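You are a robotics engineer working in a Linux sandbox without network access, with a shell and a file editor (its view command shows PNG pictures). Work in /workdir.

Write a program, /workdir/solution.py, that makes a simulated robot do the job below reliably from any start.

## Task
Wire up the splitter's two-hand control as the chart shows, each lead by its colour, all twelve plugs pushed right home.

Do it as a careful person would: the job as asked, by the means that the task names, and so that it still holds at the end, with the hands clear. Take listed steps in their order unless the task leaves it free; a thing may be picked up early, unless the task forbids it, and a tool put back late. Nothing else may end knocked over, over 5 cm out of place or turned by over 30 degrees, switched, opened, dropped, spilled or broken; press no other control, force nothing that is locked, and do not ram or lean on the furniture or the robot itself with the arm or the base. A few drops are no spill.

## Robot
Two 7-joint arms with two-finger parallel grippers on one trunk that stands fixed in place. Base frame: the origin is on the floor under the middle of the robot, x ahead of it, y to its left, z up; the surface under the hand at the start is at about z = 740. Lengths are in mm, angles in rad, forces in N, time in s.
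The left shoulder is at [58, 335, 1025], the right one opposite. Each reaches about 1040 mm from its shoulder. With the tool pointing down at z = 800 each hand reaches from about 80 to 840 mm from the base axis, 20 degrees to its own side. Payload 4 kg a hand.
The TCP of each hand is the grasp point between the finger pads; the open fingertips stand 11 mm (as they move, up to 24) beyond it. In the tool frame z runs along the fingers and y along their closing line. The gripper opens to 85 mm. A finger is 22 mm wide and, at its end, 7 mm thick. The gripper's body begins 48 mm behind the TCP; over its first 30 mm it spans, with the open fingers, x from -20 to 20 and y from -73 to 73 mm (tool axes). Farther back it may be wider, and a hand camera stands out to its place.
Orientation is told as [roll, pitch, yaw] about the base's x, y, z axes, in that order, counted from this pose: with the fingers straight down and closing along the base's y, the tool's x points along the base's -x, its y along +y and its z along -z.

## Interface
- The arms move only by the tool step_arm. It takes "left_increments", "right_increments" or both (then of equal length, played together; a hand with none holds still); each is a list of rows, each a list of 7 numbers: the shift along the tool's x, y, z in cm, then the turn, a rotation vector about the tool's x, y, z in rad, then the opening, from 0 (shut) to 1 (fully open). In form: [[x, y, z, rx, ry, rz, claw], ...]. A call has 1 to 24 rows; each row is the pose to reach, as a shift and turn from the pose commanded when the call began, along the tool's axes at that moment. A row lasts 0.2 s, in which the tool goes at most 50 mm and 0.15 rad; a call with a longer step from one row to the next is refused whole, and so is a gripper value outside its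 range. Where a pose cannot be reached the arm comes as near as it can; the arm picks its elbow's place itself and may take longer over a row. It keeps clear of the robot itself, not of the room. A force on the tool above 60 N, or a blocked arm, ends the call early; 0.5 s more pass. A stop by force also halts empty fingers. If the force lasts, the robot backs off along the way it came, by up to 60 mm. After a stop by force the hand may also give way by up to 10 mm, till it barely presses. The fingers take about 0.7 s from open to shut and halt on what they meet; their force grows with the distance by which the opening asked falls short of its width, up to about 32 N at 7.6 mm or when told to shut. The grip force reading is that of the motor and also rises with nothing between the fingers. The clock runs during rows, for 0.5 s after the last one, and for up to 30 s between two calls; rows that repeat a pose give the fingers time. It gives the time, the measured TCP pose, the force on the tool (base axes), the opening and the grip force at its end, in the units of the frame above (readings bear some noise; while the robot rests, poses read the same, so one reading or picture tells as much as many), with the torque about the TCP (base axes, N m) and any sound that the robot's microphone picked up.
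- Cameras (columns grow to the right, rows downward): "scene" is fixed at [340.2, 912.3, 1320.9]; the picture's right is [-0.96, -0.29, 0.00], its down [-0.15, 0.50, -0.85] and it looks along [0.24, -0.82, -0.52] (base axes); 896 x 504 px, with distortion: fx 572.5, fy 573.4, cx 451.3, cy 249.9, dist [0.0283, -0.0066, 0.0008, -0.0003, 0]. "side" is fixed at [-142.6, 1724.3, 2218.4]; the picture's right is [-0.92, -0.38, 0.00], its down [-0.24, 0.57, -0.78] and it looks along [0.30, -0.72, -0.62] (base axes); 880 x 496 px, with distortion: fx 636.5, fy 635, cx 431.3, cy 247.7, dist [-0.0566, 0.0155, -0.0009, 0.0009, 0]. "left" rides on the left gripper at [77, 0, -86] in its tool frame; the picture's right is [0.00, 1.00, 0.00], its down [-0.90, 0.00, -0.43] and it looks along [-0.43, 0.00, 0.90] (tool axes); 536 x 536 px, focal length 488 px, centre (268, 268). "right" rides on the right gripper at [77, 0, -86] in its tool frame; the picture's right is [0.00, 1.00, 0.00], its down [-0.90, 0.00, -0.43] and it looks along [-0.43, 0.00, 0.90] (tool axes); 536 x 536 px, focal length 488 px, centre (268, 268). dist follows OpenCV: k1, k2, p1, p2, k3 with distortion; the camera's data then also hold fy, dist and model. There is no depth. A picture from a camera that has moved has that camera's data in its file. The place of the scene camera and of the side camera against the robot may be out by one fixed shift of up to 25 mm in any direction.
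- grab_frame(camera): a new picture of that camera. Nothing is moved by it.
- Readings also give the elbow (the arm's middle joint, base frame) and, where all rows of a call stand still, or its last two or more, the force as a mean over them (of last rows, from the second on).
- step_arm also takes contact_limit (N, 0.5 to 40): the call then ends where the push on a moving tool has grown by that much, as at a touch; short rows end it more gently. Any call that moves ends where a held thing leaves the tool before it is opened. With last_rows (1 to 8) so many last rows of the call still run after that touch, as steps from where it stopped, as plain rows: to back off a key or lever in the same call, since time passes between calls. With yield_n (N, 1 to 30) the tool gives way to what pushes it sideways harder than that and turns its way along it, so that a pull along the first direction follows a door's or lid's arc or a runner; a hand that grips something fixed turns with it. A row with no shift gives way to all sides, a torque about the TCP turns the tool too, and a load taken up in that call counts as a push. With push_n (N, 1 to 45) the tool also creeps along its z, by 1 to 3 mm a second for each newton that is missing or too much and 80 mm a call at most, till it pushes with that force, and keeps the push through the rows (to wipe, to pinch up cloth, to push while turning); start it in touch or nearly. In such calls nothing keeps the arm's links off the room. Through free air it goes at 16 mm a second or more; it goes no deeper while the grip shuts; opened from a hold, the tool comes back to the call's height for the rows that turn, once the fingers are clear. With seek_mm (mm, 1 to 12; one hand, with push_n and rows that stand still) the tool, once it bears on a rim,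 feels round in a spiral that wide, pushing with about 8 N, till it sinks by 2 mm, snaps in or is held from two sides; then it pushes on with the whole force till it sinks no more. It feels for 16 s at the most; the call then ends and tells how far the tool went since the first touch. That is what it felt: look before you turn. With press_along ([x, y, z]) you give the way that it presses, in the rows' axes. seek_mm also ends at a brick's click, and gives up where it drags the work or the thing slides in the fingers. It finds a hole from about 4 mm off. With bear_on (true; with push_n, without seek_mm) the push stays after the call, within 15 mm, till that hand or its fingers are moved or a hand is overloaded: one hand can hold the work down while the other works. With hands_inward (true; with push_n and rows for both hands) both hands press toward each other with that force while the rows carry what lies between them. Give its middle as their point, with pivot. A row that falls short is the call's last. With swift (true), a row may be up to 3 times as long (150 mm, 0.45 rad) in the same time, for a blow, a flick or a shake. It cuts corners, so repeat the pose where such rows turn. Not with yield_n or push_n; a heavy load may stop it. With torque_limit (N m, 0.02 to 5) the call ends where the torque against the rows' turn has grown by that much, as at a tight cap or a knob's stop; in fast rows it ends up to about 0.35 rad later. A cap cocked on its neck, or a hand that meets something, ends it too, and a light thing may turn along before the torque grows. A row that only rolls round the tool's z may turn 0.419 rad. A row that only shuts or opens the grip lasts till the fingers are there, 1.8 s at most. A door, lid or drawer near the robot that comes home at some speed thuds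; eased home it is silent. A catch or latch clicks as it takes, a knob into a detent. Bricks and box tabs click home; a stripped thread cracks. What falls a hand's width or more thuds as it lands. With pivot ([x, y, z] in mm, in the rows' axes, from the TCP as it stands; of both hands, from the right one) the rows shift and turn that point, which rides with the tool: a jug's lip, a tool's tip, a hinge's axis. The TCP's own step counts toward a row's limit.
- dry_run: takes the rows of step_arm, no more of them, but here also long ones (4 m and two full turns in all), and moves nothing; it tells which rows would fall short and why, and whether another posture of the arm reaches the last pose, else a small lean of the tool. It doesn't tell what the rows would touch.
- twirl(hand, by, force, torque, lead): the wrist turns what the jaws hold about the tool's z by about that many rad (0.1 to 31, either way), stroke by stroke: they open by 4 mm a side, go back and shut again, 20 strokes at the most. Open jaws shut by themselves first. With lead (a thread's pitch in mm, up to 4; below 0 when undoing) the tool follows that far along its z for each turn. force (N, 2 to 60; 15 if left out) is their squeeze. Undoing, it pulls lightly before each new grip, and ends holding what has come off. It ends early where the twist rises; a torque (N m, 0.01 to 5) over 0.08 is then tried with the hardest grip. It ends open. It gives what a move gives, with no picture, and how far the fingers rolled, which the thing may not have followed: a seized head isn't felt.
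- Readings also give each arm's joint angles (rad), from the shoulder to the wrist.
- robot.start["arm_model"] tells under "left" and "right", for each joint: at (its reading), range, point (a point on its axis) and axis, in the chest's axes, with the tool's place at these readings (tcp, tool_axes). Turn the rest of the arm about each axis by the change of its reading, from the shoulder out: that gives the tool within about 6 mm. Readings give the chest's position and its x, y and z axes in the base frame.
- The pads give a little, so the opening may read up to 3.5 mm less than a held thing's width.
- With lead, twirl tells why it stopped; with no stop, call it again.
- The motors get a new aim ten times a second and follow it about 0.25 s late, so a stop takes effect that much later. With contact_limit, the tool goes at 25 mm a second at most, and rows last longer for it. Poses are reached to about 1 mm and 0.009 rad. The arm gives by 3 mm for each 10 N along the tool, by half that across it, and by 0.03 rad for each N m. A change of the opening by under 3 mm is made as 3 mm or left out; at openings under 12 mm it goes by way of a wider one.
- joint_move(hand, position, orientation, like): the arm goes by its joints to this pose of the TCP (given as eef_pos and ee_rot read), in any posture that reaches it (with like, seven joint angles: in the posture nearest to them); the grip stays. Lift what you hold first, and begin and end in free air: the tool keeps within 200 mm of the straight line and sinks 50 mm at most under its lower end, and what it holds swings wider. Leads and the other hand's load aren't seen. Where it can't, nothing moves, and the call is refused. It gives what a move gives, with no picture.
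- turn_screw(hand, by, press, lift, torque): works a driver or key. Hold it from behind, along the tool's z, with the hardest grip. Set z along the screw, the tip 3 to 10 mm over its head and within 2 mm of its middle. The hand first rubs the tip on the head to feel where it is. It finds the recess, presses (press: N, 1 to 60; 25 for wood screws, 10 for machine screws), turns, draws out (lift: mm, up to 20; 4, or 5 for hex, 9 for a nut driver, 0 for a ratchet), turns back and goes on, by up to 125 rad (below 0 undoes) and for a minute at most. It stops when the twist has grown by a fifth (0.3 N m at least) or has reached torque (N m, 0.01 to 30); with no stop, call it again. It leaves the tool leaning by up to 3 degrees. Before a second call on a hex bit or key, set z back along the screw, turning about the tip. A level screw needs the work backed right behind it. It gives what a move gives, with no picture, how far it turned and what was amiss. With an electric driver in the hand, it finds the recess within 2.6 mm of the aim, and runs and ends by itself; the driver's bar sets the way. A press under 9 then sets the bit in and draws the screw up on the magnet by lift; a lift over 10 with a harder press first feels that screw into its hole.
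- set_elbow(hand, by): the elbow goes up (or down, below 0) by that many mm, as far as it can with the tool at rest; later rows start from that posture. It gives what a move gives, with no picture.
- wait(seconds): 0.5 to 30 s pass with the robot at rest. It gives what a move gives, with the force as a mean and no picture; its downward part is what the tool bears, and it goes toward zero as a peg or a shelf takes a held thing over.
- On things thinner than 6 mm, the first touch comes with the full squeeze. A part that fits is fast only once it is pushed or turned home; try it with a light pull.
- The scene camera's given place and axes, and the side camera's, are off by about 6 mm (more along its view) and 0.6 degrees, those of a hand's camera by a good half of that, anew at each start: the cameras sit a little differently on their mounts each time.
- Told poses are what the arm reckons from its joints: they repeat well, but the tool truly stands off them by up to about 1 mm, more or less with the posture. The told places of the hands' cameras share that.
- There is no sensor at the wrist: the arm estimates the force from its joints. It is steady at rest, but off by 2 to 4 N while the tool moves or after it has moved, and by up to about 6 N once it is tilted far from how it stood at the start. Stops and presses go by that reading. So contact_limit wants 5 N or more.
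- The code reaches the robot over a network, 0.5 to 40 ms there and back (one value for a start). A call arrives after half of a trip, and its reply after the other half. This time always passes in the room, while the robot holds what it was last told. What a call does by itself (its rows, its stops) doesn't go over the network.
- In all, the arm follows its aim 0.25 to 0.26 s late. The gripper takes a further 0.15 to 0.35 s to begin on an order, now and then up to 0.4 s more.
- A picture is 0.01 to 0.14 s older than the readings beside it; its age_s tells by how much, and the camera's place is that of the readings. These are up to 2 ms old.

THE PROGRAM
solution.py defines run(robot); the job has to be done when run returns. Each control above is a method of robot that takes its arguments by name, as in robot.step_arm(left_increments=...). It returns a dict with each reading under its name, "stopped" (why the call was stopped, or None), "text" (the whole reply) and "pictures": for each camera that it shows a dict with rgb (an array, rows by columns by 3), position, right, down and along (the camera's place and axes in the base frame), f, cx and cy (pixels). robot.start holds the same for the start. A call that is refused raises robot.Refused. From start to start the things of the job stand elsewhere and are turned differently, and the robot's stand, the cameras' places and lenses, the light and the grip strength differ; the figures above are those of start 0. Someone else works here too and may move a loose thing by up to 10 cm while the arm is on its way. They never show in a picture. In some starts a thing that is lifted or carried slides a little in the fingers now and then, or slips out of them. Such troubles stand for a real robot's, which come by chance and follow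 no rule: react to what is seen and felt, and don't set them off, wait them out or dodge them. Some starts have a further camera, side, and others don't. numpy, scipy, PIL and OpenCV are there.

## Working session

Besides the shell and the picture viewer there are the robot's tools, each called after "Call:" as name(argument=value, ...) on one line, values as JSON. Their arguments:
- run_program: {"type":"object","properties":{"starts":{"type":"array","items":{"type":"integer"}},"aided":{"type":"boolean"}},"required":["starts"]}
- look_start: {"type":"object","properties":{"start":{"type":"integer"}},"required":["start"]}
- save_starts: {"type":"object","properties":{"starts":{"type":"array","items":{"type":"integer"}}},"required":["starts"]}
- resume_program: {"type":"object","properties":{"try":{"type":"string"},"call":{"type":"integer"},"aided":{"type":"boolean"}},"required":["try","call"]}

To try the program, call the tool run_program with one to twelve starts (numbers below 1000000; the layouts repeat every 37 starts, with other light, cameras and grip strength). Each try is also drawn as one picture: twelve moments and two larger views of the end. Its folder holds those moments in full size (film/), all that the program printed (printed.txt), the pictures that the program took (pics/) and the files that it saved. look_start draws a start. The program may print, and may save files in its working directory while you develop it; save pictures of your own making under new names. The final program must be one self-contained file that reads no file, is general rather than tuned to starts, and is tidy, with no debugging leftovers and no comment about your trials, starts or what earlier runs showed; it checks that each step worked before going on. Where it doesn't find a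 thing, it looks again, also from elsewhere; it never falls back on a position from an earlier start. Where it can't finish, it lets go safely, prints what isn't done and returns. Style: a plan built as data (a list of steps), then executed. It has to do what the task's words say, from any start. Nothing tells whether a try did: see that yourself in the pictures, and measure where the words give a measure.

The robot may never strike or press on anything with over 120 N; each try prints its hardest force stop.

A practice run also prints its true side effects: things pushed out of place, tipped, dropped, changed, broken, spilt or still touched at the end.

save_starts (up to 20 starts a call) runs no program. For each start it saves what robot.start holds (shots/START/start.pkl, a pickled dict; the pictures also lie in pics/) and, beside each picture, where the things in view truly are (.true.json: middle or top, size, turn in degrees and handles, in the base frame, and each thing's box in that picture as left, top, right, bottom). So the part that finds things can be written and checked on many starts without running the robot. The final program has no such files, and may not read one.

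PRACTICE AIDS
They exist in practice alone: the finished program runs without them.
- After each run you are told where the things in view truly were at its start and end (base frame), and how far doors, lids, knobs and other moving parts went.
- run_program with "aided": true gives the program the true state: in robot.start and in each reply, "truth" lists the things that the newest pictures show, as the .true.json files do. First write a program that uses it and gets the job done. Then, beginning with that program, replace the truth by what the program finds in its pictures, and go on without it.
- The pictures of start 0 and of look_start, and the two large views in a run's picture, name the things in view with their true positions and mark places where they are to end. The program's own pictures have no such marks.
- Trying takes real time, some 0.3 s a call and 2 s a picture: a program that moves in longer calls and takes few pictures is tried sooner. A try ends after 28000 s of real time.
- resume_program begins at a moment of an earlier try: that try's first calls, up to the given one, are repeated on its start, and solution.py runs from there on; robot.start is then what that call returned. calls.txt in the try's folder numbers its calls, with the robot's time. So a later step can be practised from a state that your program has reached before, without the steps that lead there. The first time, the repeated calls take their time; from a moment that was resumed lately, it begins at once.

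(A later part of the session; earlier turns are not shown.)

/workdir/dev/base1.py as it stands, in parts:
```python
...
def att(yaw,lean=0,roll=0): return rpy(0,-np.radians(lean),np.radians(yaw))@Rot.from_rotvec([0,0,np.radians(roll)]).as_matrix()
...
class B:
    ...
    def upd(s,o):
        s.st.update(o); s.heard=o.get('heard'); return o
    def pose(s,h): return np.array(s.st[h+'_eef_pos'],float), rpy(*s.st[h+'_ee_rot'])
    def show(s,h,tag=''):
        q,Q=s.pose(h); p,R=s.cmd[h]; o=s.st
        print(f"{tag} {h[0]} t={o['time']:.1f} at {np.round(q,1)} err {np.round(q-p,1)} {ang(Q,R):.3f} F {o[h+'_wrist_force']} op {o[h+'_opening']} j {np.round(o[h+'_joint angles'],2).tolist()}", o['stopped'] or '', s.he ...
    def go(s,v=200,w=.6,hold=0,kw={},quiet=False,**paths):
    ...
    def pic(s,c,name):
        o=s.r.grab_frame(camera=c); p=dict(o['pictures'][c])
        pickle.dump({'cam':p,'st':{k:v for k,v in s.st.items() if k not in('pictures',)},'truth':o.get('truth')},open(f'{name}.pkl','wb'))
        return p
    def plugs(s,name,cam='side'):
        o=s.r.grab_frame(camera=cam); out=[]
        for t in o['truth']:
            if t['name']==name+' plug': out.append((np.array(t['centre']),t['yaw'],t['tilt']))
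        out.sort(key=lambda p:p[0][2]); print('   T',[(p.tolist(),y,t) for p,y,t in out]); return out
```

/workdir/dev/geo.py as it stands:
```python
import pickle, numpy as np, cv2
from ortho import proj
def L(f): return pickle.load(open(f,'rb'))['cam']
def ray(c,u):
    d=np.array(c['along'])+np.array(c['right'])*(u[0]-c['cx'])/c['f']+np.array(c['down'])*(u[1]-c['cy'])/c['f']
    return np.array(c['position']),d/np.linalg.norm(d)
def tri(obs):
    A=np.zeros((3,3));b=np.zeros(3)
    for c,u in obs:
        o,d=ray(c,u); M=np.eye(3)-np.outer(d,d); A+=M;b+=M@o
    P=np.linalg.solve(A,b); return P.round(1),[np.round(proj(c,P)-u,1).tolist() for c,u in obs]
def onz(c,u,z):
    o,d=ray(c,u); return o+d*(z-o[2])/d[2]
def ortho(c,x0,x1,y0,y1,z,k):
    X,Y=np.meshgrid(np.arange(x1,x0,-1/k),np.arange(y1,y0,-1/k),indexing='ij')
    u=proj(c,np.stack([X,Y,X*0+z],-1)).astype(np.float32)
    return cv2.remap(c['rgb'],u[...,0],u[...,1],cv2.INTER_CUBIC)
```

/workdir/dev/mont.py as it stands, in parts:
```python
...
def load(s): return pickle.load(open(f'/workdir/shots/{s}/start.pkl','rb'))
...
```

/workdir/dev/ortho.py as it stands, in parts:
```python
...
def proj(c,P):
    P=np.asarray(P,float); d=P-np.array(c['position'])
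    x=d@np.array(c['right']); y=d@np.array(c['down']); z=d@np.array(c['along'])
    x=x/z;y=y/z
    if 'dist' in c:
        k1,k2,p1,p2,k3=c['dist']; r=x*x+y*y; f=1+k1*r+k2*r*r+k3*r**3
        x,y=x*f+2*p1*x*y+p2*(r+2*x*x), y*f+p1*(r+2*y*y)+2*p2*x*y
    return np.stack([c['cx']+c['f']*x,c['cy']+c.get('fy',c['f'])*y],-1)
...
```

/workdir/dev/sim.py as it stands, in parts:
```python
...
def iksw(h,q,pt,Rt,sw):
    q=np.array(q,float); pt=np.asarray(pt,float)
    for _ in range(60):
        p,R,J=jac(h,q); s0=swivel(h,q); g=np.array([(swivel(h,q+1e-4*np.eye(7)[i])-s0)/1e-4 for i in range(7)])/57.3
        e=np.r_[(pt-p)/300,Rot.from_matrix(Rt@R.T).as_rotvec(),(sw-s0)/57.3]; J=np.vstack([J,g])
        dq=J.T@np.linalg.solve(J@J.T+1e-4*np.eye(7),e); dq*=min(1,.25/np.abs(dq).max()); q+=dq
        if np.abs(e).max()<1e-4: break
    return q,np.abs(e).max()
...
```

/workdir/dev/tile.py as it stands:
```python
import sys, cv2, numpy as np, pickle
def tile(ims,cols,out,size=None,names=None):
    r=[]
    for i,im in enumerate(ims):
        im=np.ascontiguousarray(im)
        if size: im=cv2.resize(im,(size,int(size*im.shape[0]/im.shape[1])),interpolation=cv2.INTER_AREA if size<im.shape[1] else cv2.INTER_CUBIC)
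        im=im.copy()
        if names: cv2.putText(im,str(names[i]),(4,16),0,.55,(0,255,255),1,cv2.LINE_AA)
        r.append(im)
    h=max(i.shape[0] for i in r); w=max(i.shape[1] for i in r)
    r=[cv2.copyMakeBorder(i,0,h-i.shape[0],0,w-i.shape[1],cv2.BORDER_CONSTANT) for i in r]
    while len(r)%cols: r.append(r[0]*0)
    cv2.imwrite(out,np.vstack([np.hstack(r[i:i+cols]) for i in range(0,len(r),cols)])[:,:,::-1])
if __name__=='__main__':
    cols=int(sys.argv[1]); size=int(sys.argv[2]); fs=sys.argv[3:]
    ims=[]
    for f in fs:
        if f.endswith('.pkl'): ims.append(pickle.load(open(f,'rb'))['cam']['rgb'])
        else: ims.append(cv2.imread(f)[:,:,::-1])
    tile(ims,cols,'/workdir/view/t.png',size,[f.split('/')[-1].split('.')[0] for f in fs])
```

```bash
cd /workdir/dev; cat > t1.py <<'E'
from sim import *
h='left'; q0=np.array([-0.39,0.77,-1.29,2.0,1.03,0.66,2.78])
def t(n,p,R):
    s=''
    for sw in (30,50,70):
        q,e=iksw(h,q0,p,R,sw); s+=f" | {np.round(q,1).tolist()}"+('' if e<1e-3 else ' X')
    print(n,p,s)
for x,y in((390,170),(390,400),(480,580),(620,300),(630,570)):
    for yaw in(-40,40): t(f'pick{yaw}',[x,y,765],att(yaw))
for hd in(-20,-45,-70):
    for ln in(10,35): t(f'take{hd},{ln}',[450,10,900],att(hd,ln))
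for hd in (0,-20): t(f'rel{hd}',[440,10,920],att(hd,60))
for hd in(-50,-80): t(f'hold{hd}',[430,35,1280],att(hd,50))
for p in([740,-100,830],[700,200,830],[560,-100,815],[560,330,815]):
    for hd in(0,-35): t(f'ins{hd}',p,att(hd,27))
E
python3 t1.py
```

```text
pick-40 [390, 170, 765]  | [-0.1, 0.8, -0.8, 2.1, 1.0, 0.6, 2.5] | [-0.3, 1.0, -1.1, 2.1, 1.2, 0.9, 2.2] | [-0.3, 1.2, -1.4, 2.1, 1.4, 1.3, 2.1]
pick40 [390, 170, 765]  | [-0.1, 0.8, -0.8, 2.1, 1.0, 0.6, 1.1] | [-0.3, 1.0, -1.1, 2.1, 1.2, 0.9, 0.9] | [-0.3, 1.2, -1.4, 2.1, 1.4, 1.3, 0.7]
pick-40 [390, 400, 765]  | [-0.8, 0.8, -0.8, 2.2, 1.0, 0.6, 3.0] | [-0.9, 1.0, -1.1, 2.2, 1.3, 0.9, 2.8] | [-1.0, 1.2, -1.4, 2.2, 1.4, 1.2, 2.7]
pick40 [390, 400, 765]  | [-0.8, 0.8, -0.8, 2.2, 1.0, 0.6, 1.6] | [-0.9, 1.0, -1.1, 2.2, 1.3, 0.9, 1.4] | [-1.0, 1.2, -1.4, 2.2, 1.4, 1.2, 1.3]
pick-40 [480, 580, 765]  | [-0.9, 0.9, -0.7, 1.7, 0.7, 0.8, 3.8] | [-1.1, 1.1, -1.0, 1.7, 1.1, 1.0, 3.5] | [-1.2, 1.3, -1.3, 1.7, 1.3, 1.3, 3.4]
pick40 [480, 580, 765]  | [-0.9, 0.9, -0.7, 1.7, 0.7, 0.8, 2.4] | [-1.1, 1.1, -1.0, 1.7, 1.1, 1.0, 2.1] | [-1.2, 1.3, -1.3, 1.7, 1.3, 1.3, 2.0]
pick-40 [620, 300, 765]  | [-0.3, 1.0, -0.6, 1.4, 0.6, 0.9, 3.3] | [-0.4, 1.1, -1.0, 1.4, 1.0, 1.1, 3.1] | [-0.5, 1.3, -1.3, 1.4, 1.3, 1.4, 3.0]
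pick40 [620, 300, 765]  | [-0.3, 1.0, -0.6, 1.4, 0.6, 0.9, 1.9] | [-0.4, 1.1, -1.0, 1.4, 1.0, 1.1, 1.7] | [-0.5, 1.3, -1.3, 1.4, 1.3, 1.4, 1.6]
pick-40 [630, 570, 765]  | [-0.7, 1.1, -0.6, 1.1, 0.6, 1.1, 3.9] | [-0.8, 1.2, -0.9, 1.1, 0.9, 1.2, 3.7] | [-0.8, 1.4, -1.3, 1.1, 1.2, 1.4, 3.6]
pick40 [630, 570, 765]  | [-0.7, 1.1, -0.6, 1.1, 0.6, 1.1, 2.5] | [-0.8, 1.2, -0.9, 1.1, 0.9, 1.2, 2.3] | [-0.8, 1.4, -1.3, 1.1, 1.2, 1.4, 2.2]
take-20,10 [450, 10, 900]  | [0.2, 0.7, -0.8, 1.7, 0.7, 0.9, 2.2] | [0.0, 0.9, -1.2, 1.7, 1.0, 1.2, 2.0] | [0.0, 1.1, -1.5, 1.7, 1.3, 1.4, 1.8]
take-20,35 [450, 10, 900]  | [0.2, 0.6, -1.0, 2.1, 1.6, 0.8, 1.3] | [0.0, 0.8, -1.3, 2.1, 1.7, 1.1, 1.3] | [0.0, 1.1, -1.6, 2.1, 1.8, 1.5, 1.3]
take-45,10 [450, 10, 900]  | [0.1, 0.7, -0.9, 1.7, 0.6, 0.9, 2.7] | [-0.0, 0.9, -1.2, 1.7, 1.0, 1.1, 2.5] | [-0.1, 1.1, -1.5, 1.7, 1.2, 1.4, 2.3]
take-45,35 [450, 10, 900]  | [-0.1, 0.6, -1.0, 2.2, 1.7, 0.4, 1.7] | [-0.2, 0.8, -1.3, 2.2, 1.7, 0.7, 1.8] | [-0.2, 1.1, -1.6, 2.2, 1.8, 1.1, 1.8]
take-70,10 [450, 10, 900]  | [0.1, 0.7, -0.8, 1.7, 0.5, 0.9, 3.3] | [-0.0, 0.9, -1.2, 1.7, 0.9, 1.1, 3.0] | [-0.1, 1.1, -1.5, 1.7, 1.1, 1.3, 2.8]
take-70,35 [450, 10, 900]  | [-0.2, 0.6, -0.9, 2.1, 0.5, 0.2, 3.5] | [-0.4, 0.9, -1.3, 2.0, 1.2, 0.5, 2.8] | [-0.4, 1.1, -1.5, 2.0, 1.5, 0.8, 2.6]
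rel0 [440, 10, 920]  | [0.7, 0.8, -0.8, 2.2, 1.8, 1.5, 0.5] | [0.5, 1.0, -1.1, 2.2, 1.9, 1.8, 0.5] | [0.4, 1.2, -1.4, 2.2, 2.0, 2.1, 0.7]
rel-20 [440, 10, 920]  | [0.5, 0.7, -0.8, 2.4, 2.2, 1.3, 0.5] | [0.3, 0.9, -1.2, 2.4, 2.2, 1.6, 0.7] | [0.2, 1.2, -1.4, 2.4, 2.2, 1.9, 0.9]
hold-50 [430, 35, 1280]  | [-1.3, 0.3, -2.2, 1.6, 0.3, 0.9, 3.1] | [-0.9, 0.5, -2.2, 1.6, 0.7, 1.0, 2.8] | [-0.7, 0.7, -2.2, 1.6, 1.0, 1.2, 2.6]
hold-80 [430, 35, 1280]  | [-0.9, 0.3, -1.5, 1.4, -0.4, 1.2, 4.1] | [-0.9, 0.5, -1.8, 1.4, 0.0, 1.1, 3.8] | [-0.7, 0.7, -2.0, 1.4, 0.4, 1.1, 3.5]
ins0 [740, -100, 830]  | [0.5, 1.2, -0.5, 0.7, 0.9, 1.1, 2.1] | [0.5, 1.3, -0.9, 0.7, 1.3, 1.2, 2.1] | [0.4, 1.4, -1.2, 0.6, 1.6, 1.3, 2.0]
ins-35 [740, -100, 830]  | [0.4, 1.1, -0.6, 0.8, 0.6, 0.8, 2.9] | [0.3, 1.2, -0.9, 0.8, 1.1, 0.9, 2.7] | [0.2, 1.4, -1.3, 0.8, 1.4, 1.1, 2.7]
ins0 [700, 200, 830]  | [-0.1, 0.9, -0.7, 1.6, 1.2, 0.6, 2.0] | [-0.3, 1.1, -1.0, 1.6, 1.5, 0.9, 1.9] | [-0.4, 1.3, -1.4, 1.6, 1.7, 1.2, 1.9]
ins-35 [700, 200, 830]  | [-0.3, 0.9, -0.7, 1.5, 0.6, 0.5, 3.2] | [-0.4, 1.1, -1.0, 1.5, 1.1, 0.7, 2.9] | [-0.5, 1.3, -1.3, 1.5, 1.4, 0.9, 2.7]
ins0 [560, -100, 815]  | [0.5, 1.0, -0.6, 1.4, 1.2, 0.9, 1.5] | [0.4, 1.1, -1.0, 1.4, 1.5, 1.2, 1.4] | [0.3, 1.3, -1.3, 1.4, 1.7, 1.4, 1.4]
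ins-35 [560, -100, 815]  | [0.4, 0.9, -0.7, 1.6, 1.2, 0.6, 2.1] | [0.2, 1.1, -1.0, 1.6, 1.5, 0.8, 2.0] | [0.1, 1.3, -1.3, 1.5, 1.7, 1.1, 2.0]
ins0 [560, 330, 815]  | [-0.5, 0.7, -0.8, 2.1, 1.7, 0.5, 1.5] | [-0.7, 1.0, -1.1, 2.1, 1.8, 0.8, 1.6] | [-0.8, 1.2, -1.4, 2.1, 1.8, 1.2, 1.7]
ins-35 [560, 330, 815]  | [-0.7, 0.8, -0.8, 2.0, 0.8, 0.2, 3.2] | [-0.9, 1.0, -1.1, 2.0, 1.3, 0.5, 2.8] | [-1.0, 1.2, -1.4, 2.0, 1.5, 0.8, 2.7]
```

```bash
cd /workdir; cat dev/base1.py > solution.py; cat >> solution.py <<'E'
def run(robot):
    b=B(robot); h='left'
    b.upd(robot.set_elbow(hand=h,by=-50)); b.show(h,'elb')
    S=np.array([583,167.3,784.5])
    c,y,t=b.plugs('red')[1]; p,R=b.pose(h); ih=R.T@(c-p); print(ih)
    b.go(right=([500,-40,950],att(25,25)))
    for dx,dy,ln in [(0,0,25),(2.5,0,25),(-2.5,0,25),(0,2.5,25),(0,0,29),(0,0,21)]:
        print('=====',dx,dy,ln)
        R=att(-15,ln); p=S+[dx,dy,25+4]-R@ih
        b.go(left=(p+[0,0,15],R),quiet=True); b.go(left=(p,R),v=40); b.plugs('red')
        t0=b.st['time']
        o=b.go(left=(p,R),hold=2,kw=dict(push_n=22,seek_mm=5,press_along=[float(v) for v in R.T@-UP]))
        print({k:v for k,v in o.items() if not k.startswith(('left_j','left_e','right','chest')) and k not in('text','pictures','truth','time')})
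        c,y,t=b.plugs('red')[0]; b.pic(h,f'i{dx}_{dy}_{ln}'); q,R=b.pose(h); print('ih',R.T@(c-q))
        for k in (4,8,14,25):
            b.go(left=(q+[0,0,k],R),v=20)
        c,y,t=b.plugs('red')[0]; q,R=b.pose(h); ih=R.T@(c-q); print('ih',ih)
        if np.linalg.norm(ih)>28: break
E
```

```text
(no output)
```

Call:
resume_program(try="008_start0", call=39, aided=true)

```text
start 0: the program ran to its end; ended at 111 s after 69 calls; force stops 0; side effects: hc red a is still touched; hc red b is still touched; picture: runs/009_start0/film.png
truly, at the start (base frame, mm): green lead middle [605.0, 405.0, 743.0]; green plug middle [479.0, 420.0, 747.0], turned -89.0 degrees; green plug middle [479.0, 386.0, 747.0], turned -89.0 degrees; yellow lead middle [621.0, -466.0, 743.0]; yellow plug middle [514.0, -397.0, 747.0], turned -116.0 degrees; yellow plug middle [499.0, -427.0, 747.0], turned -116.0 degrees; white lead middle [740.0, 292.0, 743.0]; white plug middle [630.0, 337.0, 747.0], turned -123.0 degrees; white plug middle [612.0, 308.0, 747.0], turned -123.0 degrees; red lead middle [602.0, -226.0, 743.0]; red plug middle [476.0, -212.0, 747.0], turned -89.0 degrees; red plug middle [476.0, -246.0, 747.0], turned -89.0 degrees; orange lead middle [725.0, 529.0, 743.0]; orange plug middle [604.0, 487.0, 747.0], turned -64.0 degrees; orange plug middle [620.0, 457.0, 747.0], turned -64.0 degrees; blue lead middle [706.0, -290.0, 743.0]
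truly, at the end (base frame, mm): green lead middle [605.0, 405.0, 743.0]; green plug middle [479.0, 420.0, 747.0], turned -89.0 degrees; green plug middle [479.0, 386.0, 747.0], turned -89.0 degrees; yellow lead middle [621.0, -466.0, 743.0]; yellow plug middle [514.0, -397.0, 747.0], turned -116.0 degrees; yellow plug middle [499.0, -427.0, 747.0], turned -116.0 degrees; white lead middle [740.0, 292.0, 743.0]; white plug middle [630.0, 337.0, 747.0], turned -123.0 degrees; white plug middle [612.0, 308.0, 747.0], turned -123.0 degrees; red lead middle [573.0, 51.0, 877.0]; red plug middle [583.0, 166.0, 821.0], turned -172.0 degrees; red plug middle [512.0, -34.0, 935.0], turned 75.0 degrees; orange lead middle [725.0, 529.0, 743.0]; orange plug middle [604.0, 487.0, 747.0], turned -64.0 degrees; orange plug middle [620.0, 457.0, 747.0], turned -64.0 degrees; blue lead middle [706.0, -290.0, 743.0]
20.9] err [-0.4 -0.1 -0.8] 0.000 F [0.2, 2.2, 0.2] op 14.4 j [-0.35, 0.94, -1.07, 2.05, 1.81, 0.8, 1.55]  
go l t=97.7 at [570.8 169.8 825.7] err [0.5 0.3 0. ] 0.002 F [-0.4, 2.4, -0.7] op 14.4 j [-0.35, 0.93, -1.08, 2.05, 1.79, 0.8, 1.57]  
go l t=98.6 at [570.7 169.4 831.5] err [ 0.4 -0.1 -0.2] 0.002 F [0.5, 3.1, -1.4] op 14.4 j [-0.35, 0.92, -1.08, 2.04, 1.77, 0.8, 1.58]  
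go l t=99.9 at [570.5 169.5 842.9] err [0.2 0.  0.2] 0.002 F [0.5, 2.0, -1.9] op 14.4 j [-0.36, 0.89, -1.1, 2.04, 1.72, 0.79, 1.62]  
   T [([580.0, 167.0, 828.0], -172.0, 5), ([512.0, -34.0, 935.0], 75.0, 15)]
ih [-0.96101657 -0.23919101 17.81935001]
===== 0 0 21
go l t=102.0 at [576.2 169.  829.2] err [ 0.2 -0.4 -0.6] 0.006 F [1.8, 0.4, 0.9] op 14.4 j [-0.34, 0.94, -1.1, 1.86, 1.4, 0.84, 1.96]  
   T [([583.0, 167.0, 813.0], -172.0, 4), ([512.0, -34.0, 935.0], 75.0, 15)]
go l t=106.8 at [574.2 169.4 811.7] err [ -1.8  -0.  -18.1] 0.054 F [2.5, 1.3, 1.8] op 14.4 j [-0.34, 0.95, -1.04, 1.94, 1.56, 0.76, 1.81] stopped in row 3 (left hand): it sank and bears again, or is held from two sides; the commanded pose is now the measured one snap
{'stopped': 'stopped in row 3 (left hand): it sank and bears again, or is held from two sides; the commanded pose is now the measured one', 'left_wrist_force': [2.5, 1.3, 1.8], 'left_mean force': [-1.17, 1.74, 11.65], 'left_torque': [-0.2, 0.1, -0.04], 'left_opening': 14.4, 'left_finger_force': 31.1, "left joints allow a turn about the tool's z of": [1.222, -4.887], 'the left tool went since the first touch': [-2.0, 0.8, -9.0], 'heard': 'snap', 'stopped in row 3 (left hand)': 'it sank and bears again, or is held from two sides; the commanded pose is now the measured one'}
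   T [([582.0, 167.0, 796.0], -172.0, 1), ([512.0, -34.0, 935.0], 75.0, 15)]
ih [-1.0448094  -0.17416431 17.66261702]
go l t=107.8 at [574.4 169.4 811.7] err [ 0.2  0.  -4. ] 0.005 F [2.9, 0.5, -7.6] op 14.4 j [-0.34, 0.95, -1.04, 1.93, 1.55, 0.76, 1.82]  
go l t=108.7 at [574.6 169.1 822. ] err [ 0.4 -0.3  2.3] 0.004 F [-2.1, 0.9, -2.6] op 14.4 j [-0.34, 0.93, -1.06, 1.92, 1.52, 0.77, 1.84]  pop
go l t=109.6 at [574.9 168.8 825.7] err [ 0.7 -0.6  0. ] 0.002 F [1.3, 0.9, -2.0] op 14.4 j [-0.35, 0.92, -1.07, 1.92, 1.51, 0.77, 1.85]  
go l t=110.9 at [574.7 168.6 837.2] err [ 0.5 -0.8  0.5] 0.002 F [0.8, 0.6, -2.6] op 14.4 j [-0.36, 0.9, -1.09, 1.92, 1.47, 0.78, 1.88]  
   T [([583.0, 166.0, 821.0], -172.0, 1), ([512.0, -34.0, 935.0], 75.0, 15)]
ih [-1.34685252 -0.21382701 18.33658273]
```

```bash
cd /workdir; sed 's/ j \[[^]]*\]//; s/, (\[[0-9. ,-]*\], [0-9.-]*, 1[0-9])//' runs/009_start0/printed.txt | cut -c1-420 | head -40
```

```text
elb l t=41.8 at [499.7 169.7 999.8] err [-0.1 -0.2  0. ] 0.001 F [0.2, -0.4, -0.6] op 14.4  
   T [([532.0, -65.0, 964.0], 75.0, 15), ([507.0, 166.0, 983.0], 178.0, 2)]
[-0.24476425 -0.3456768  18.68262824]
go r t=42.7 at [500.  -40.4 950. ] err [ 0.  -0.4  0. ] 0.006 F [1.6, -2.2, -1.3] op 14.8  
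===== 0 0 25
go l t=45.5 at [574.3 169.3 830. ] err [-0.9 -0.4 -0.3] 0.004 F [2.7, 1.2, -1.3] op 14.4  
   T [([583.0, 167.0, 814.0], -172.0, 2)]
go l t=48.8 at [573.9 169.4 812.3] err [ -1.3  -0.3 -18. ] 0.007 F [2.5, 0.6, 2.0] op 14.4 stopped in row 3 (left hand): it sank and bears again, or is held from two sides; the commanded pose is now the measured one snap
{'stopped': 'stopped in row 3 (left hand): it sank and bears again, or is held from two sides; the commanded pose is now the measured one', 'left_wrist_force': [2.5, 0.6, 2.0], 'left_mean force': [0.87, 1.41, 6.48], 'left_torque': [-0.07, 0.58, 0.05], 'left_opening': 14.4, 'left_finger_force': 31.7, "left joints allow a turn about the tool's z of": [1.222, -4.887], 'the left tool went since the first touch': [-0.6, -
   T [([582.0, 167.0, 796.0], -172.0, 0)]
ih [-0.66045641 -0.18048845 18.34642257]
go l t=49.7 at [574.  169.4 812.3] err [ 0.1  0.  -4. ] 0.004 F [4.1, -0.6, -7.4] op 14.4  
go l t=50.6 at [574.  169.4 820.8] err [0.1 0.  0.5] 0.003 F [-0.3, 2.8, -3.9] op 14.4  
go l t=51.7 at [574.4 169.4 826.2] err [ 0.5  0.  -0.1] 0.001 F [2.5, 1.0, -3.6] op 14.4  pop
go l t=53.0 at [574.  169.2 837.1] err [ 0.1 -0.2 -0.2] 0.001 F [1.5, 2.6, -3.2] op 14.4  
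   T [([582.0, 167.0, 821.0], -172.0, 0)]
ih [-0.63058379 -0.03170358 18.10114248]
===== 2.5 0 25
go l t=54.8 at [577.4 169.5 829.3] err [-0.2  0.  -0.3] 0.004 F [1.5, 1.1, -0.5] op 14.4  
   T [([585.0, 167.0, 813.0], -172.0, 0)]
go l t=61.0 at [573.4 169.5 812. ] err [ -4.2   0.  -17.6] 0.014 F [2.2, 1.3, -0.1] op 14.4 stopped in row 3 (left hand): it sank and bears again, or is held from two sides; the commanded pose is now the measured one snap
{'stopped': 'stopped in row 3 (left hand): it sank and bears again, or is held from two sides; the commanded pose is now the measured one', 'left_wrist_force': [2.2, 1.3, -0.1], 'left_mean force': [0.64, 2.34, 7.17], 'left_torque': [-0.16, 0.21, 0.16], 'left_opening': 14.4, 'left_finger_force': 31.7, "left joints allow a turn about the tool's z of": [1.222, -4.887], 'the left tool went since the first touch': [-4.3, 
   T [([582.0, 167.0, 796.0], -172.0, 1)]
ih [-1.1219684  -0.105408   18.30136815]
go l t=62.0 at [573.5 169.5 812.1] err [ 0.1  0.  -3.9] 0.004 F [3.2, 0.0, -10.2] op 14.4  
go l t=62.9 at [573.9 169.3 820.5] err [ 0.5 -0.2  0.5] 0.003 F [-2.6, 1.8, -3.7] op 14.4  
go l t=63.9 at [574.1 169.4 826.3] err [ 0.7 -0.1  0.3] 0.001 F [1.2, -0.7, -1.5] op 14.4  pop
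go l t=65.2 at [573.6 169.3 836.9] err [ 0.2 -0.2 -0.1] 0.001 F [0.8, 0.7, -2.0] op 14.4  
   T [([582.0, 167.0, 821.0], -172.0, 0)]
ih [-0.96240211  0.03463533 18.10338594]
===== -2.5 0 25
go l t=67.1 at [572.9 169.1 829.3] err [ 0.6 -0.4 -0.2] 0.005 F [1.8, 1.2, 0.7] op 14.4  
   T [([581.0, 167.0, 813.0], -172.0, 0)]
go l t=70.5 at [573.1 169.3 811.8] err [  0.8  -0.2 -17.7] 0.021 F [-1.2, 2.2, 1.0] op 14.4 stopped in row 3 (left hand): it sank and bears again, or is held from two sides; the commanded pose is now the measured one snap
{'stopped': 'stopped in row 3 (left hand): it sank and bears again, or is held from two sides; the commanded pose is now the measured one', 'left_wrist_force': [-1.2, 2.2, 1.0], 'left_mean force': [0.08, 2.89, 7.12], 'left_torque': [-0.15, 0.02, 0.14], 'left_opening': 14.4, 'left_finger_force': 31.7, "left joints allow a turn about the tool's z of": [1.222, -4.887], 'the left tool went since the first touch': [-0.5, 
   T [([582.0, 167.0, 796.0], -172.0, 1)]
ih [-1.27685041e+00 -7.46981053e-03  1.82348457e+01]
go l t=71.4 at [573.2 169.3 811.8] err [ 0.1  0.  -4. ] 0.005 F [0.9, 1.0, -7.0] op 14.4  
go l t=72.3 at [573.1 168.9 814.2] err [ 0.  -0.4 -5.6] 0.006 F [1.4, 0.9, -10.2] op 14.4  
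go l t=73.2 at [573.3 169.4 826.5] err [0.2 0.1 0.7] 0.001 F [0.2, 0.5, -2.5] op 14.4  pop
```

```bash
cd /workdir; grep -E "=====|stopped in row 3 \(left hand\): it|stopped in" runs/009_start0/printed.txt | grep -v "^{" | sed 's/ j \[[^]]*\]//; s/the commanded pose is now the measured one//' | cut -c1-220; python3 dev/tile.py 3 450 runs/009_start0/i0_0_25.pkl runs/009_start0/i2.5_0_25.pkl runs/009_start0/i0_0_21.pkl
```

```text
===== 0 0 25
go l t=48.8 at [573.9 169.4 812.3] err [ -1.3  -0.3 -18. ] 0.007 F [2.5, 0.6, 2.0] op 14.4 stopped in row 3 (left hand): it sank and bears again, or is held from two sides;  snap
===== 2.5 0 25
go l t=61.0 at [573.4 169.5 812. ] err [ -4.2   0.  -17.6] 0.014 F [2.2, 1.3, -0.1] op 14.4 stopped in row 3 (left hand): it sank and bears again, or is held from two sides;  snap
===== -2.5 0 25
go l t=70.5 at [573.1 169.3 811.8] err [  0.8  -0.2 -17.7] 0.021 F [-1.2, 2.2, 1.0] op 14.4 stopped in row 3 (left hand): it sank and bears again, or is held from two sides;  snap
===== 0 2.5 25
go l t=82.4 at [572.8 169.3 812.1] err [ -1.8  -2.6 -17.3] 0.026 F [3.0, 1.5, -0.1] op 14.4 stopped in row 3 (left hand): it sank and bears again, or is held from two sides;  snap
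===== 0 0 29
go l t=94.3 at [570.3 169.5 817.7] err [ -3.5  -1.  -10.6] 0.028 F [1.9, 2.2, 0.5] op 14.4 stopped in row 3 (left hand): it sank and bears again, or is held from two sides;  
===== 0 0 21
go l t=106.8 at [574.2 169.4 811.7] err [ -1.8  -0.  -18.1] 0.054 F [2.5, 1.3, 1.8] op 14.4 stopped in row 3 (left hand): it sank and bears again, or is held from two sides;  snap
```

View /workdir/view/t.png

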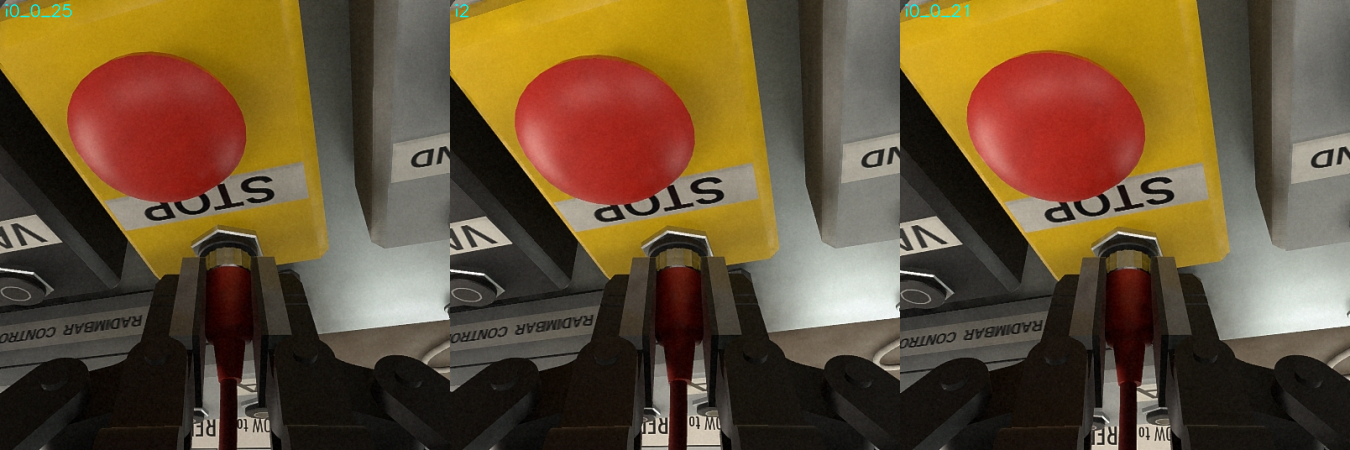

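```bash
cd /workdir
cd dev; cat > t2.py <<'E'
from geo import *; from mont import load
import json, collections
S=collections.defaultdict(list)
for s in range(40):
    d=load(s)
    for c in('left','right'):
        cam=d['pictures'][c]; hsv=cv2.cvtColor(cv2.GaussianBlur(cam['rgb'],(0,0),.7).astype(np.float32)/255,cv2.COLOR_RGB2HSV)
        for t in json.load(open(f'../shots/{s}/pics/000_{c}.true.json'))['things']:
            if 'plug' not in t['name'] or t['tilt']!=90 or abs(t['yaw']+90)>50: continue
            a=np.radians(t['yaw']+90); a=np.array([np.cos(a),np.sin(a),0]); P=np.array(t['centre'])+a*5
            u=proj(cam,P).round().astype(int); v=proj(cam,P-a*50).round().astype(int)
            if 5<u[0]<530 and 5<u[1]<355 and 5<v[0]<530 and 5<v[1]<355:
                S[t['name']].append(np.median(hsv[u[1]-2:u[1]+3,u[0]-2:u[0]+3].reshape(-1,3),0)); S['table'].append(np.median(hsv[v[1]-4:v[1]+5,v[0]-4:v[0]+5].reshape(-1,3),0))
                if 'white' in t['name']: S['ratio'].append(S[t['name']][-1]/S['table'][-1])
        m=(hsv[...,0]>200)&(hsv[...,0]<250)&(hsv[...,1]>.45)&(hsv[...,2]>.2)
        if m.sum()>200: S['blue'].append(np.median(hsv[m],0))
for k,v in S.items():
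    v=np.array(v); v[:,0]=(v[:,0]+30)%360-30; print(k,len(v),[np.percentile(v[:,i],[0,5,50,95,100]).round(2 if i else 0).tolist() for i in range(3)])
E
python3 t2.py
```

```text
green plug 69 [[96.0, 112.0, 131.0, 135.0, 137.0], [0.34, 0.4, 0.57, 0.62, 0.64], [0.37, 0.41, 0.53, 0.68, 0.74]]
table 210 [[21.0, 28.0, 32.0, 38.0, 222.0], [0.05, 0.23, 0.31, 0.41, 0.76], [0.22, 0.3, 0.39, 0.53, 0.85]]
white plug 46 [[33.0, 34.0, 46.0, 80.0, 80.0], [0.03, 0.04, 0.09, 0.16, 0.18], [0.35, 0.54, 0.78, 0.94, 0.98]]
ratio 46 [[0.0, 1.0, 1.0, 2.0, 2.0], [0.12, 0.14, 0.3, 0.46, 0.51], [0.87, 1.13, 2.15, 2.77, 2.87]]
orange plug 33 [[21.0, 22.0, 23.0, 24.0, 25.0], [0.72, 0.74, 0.81, 0.85, 0.87], [0.63, 0.66, 0.86, 1.0, 1.0]]
blue 54 [[216.0, 217.0, 218.0, 219.0, 220.0], [0.59, 0.62, 0.69, 0.73, 0.74], [0.25, 0.36, 0.56, 0.73, 0.92]]
red plug 59 [[2.0, 2.0, 4.0, 5.0, 6.0], [0.54, 0.59, 0.73, 0.8, 0.82], [0.46, 0.56, 0.72, 0.98, 0.99]]
yellow plug 3 [[46.0, 46.0, 47.0, 49.0, 49.0], [0.68, 0.69, 0.72, 0.82, 0.83], [0.61, 0.63, 0.84, 0.96, 0.97]]
```

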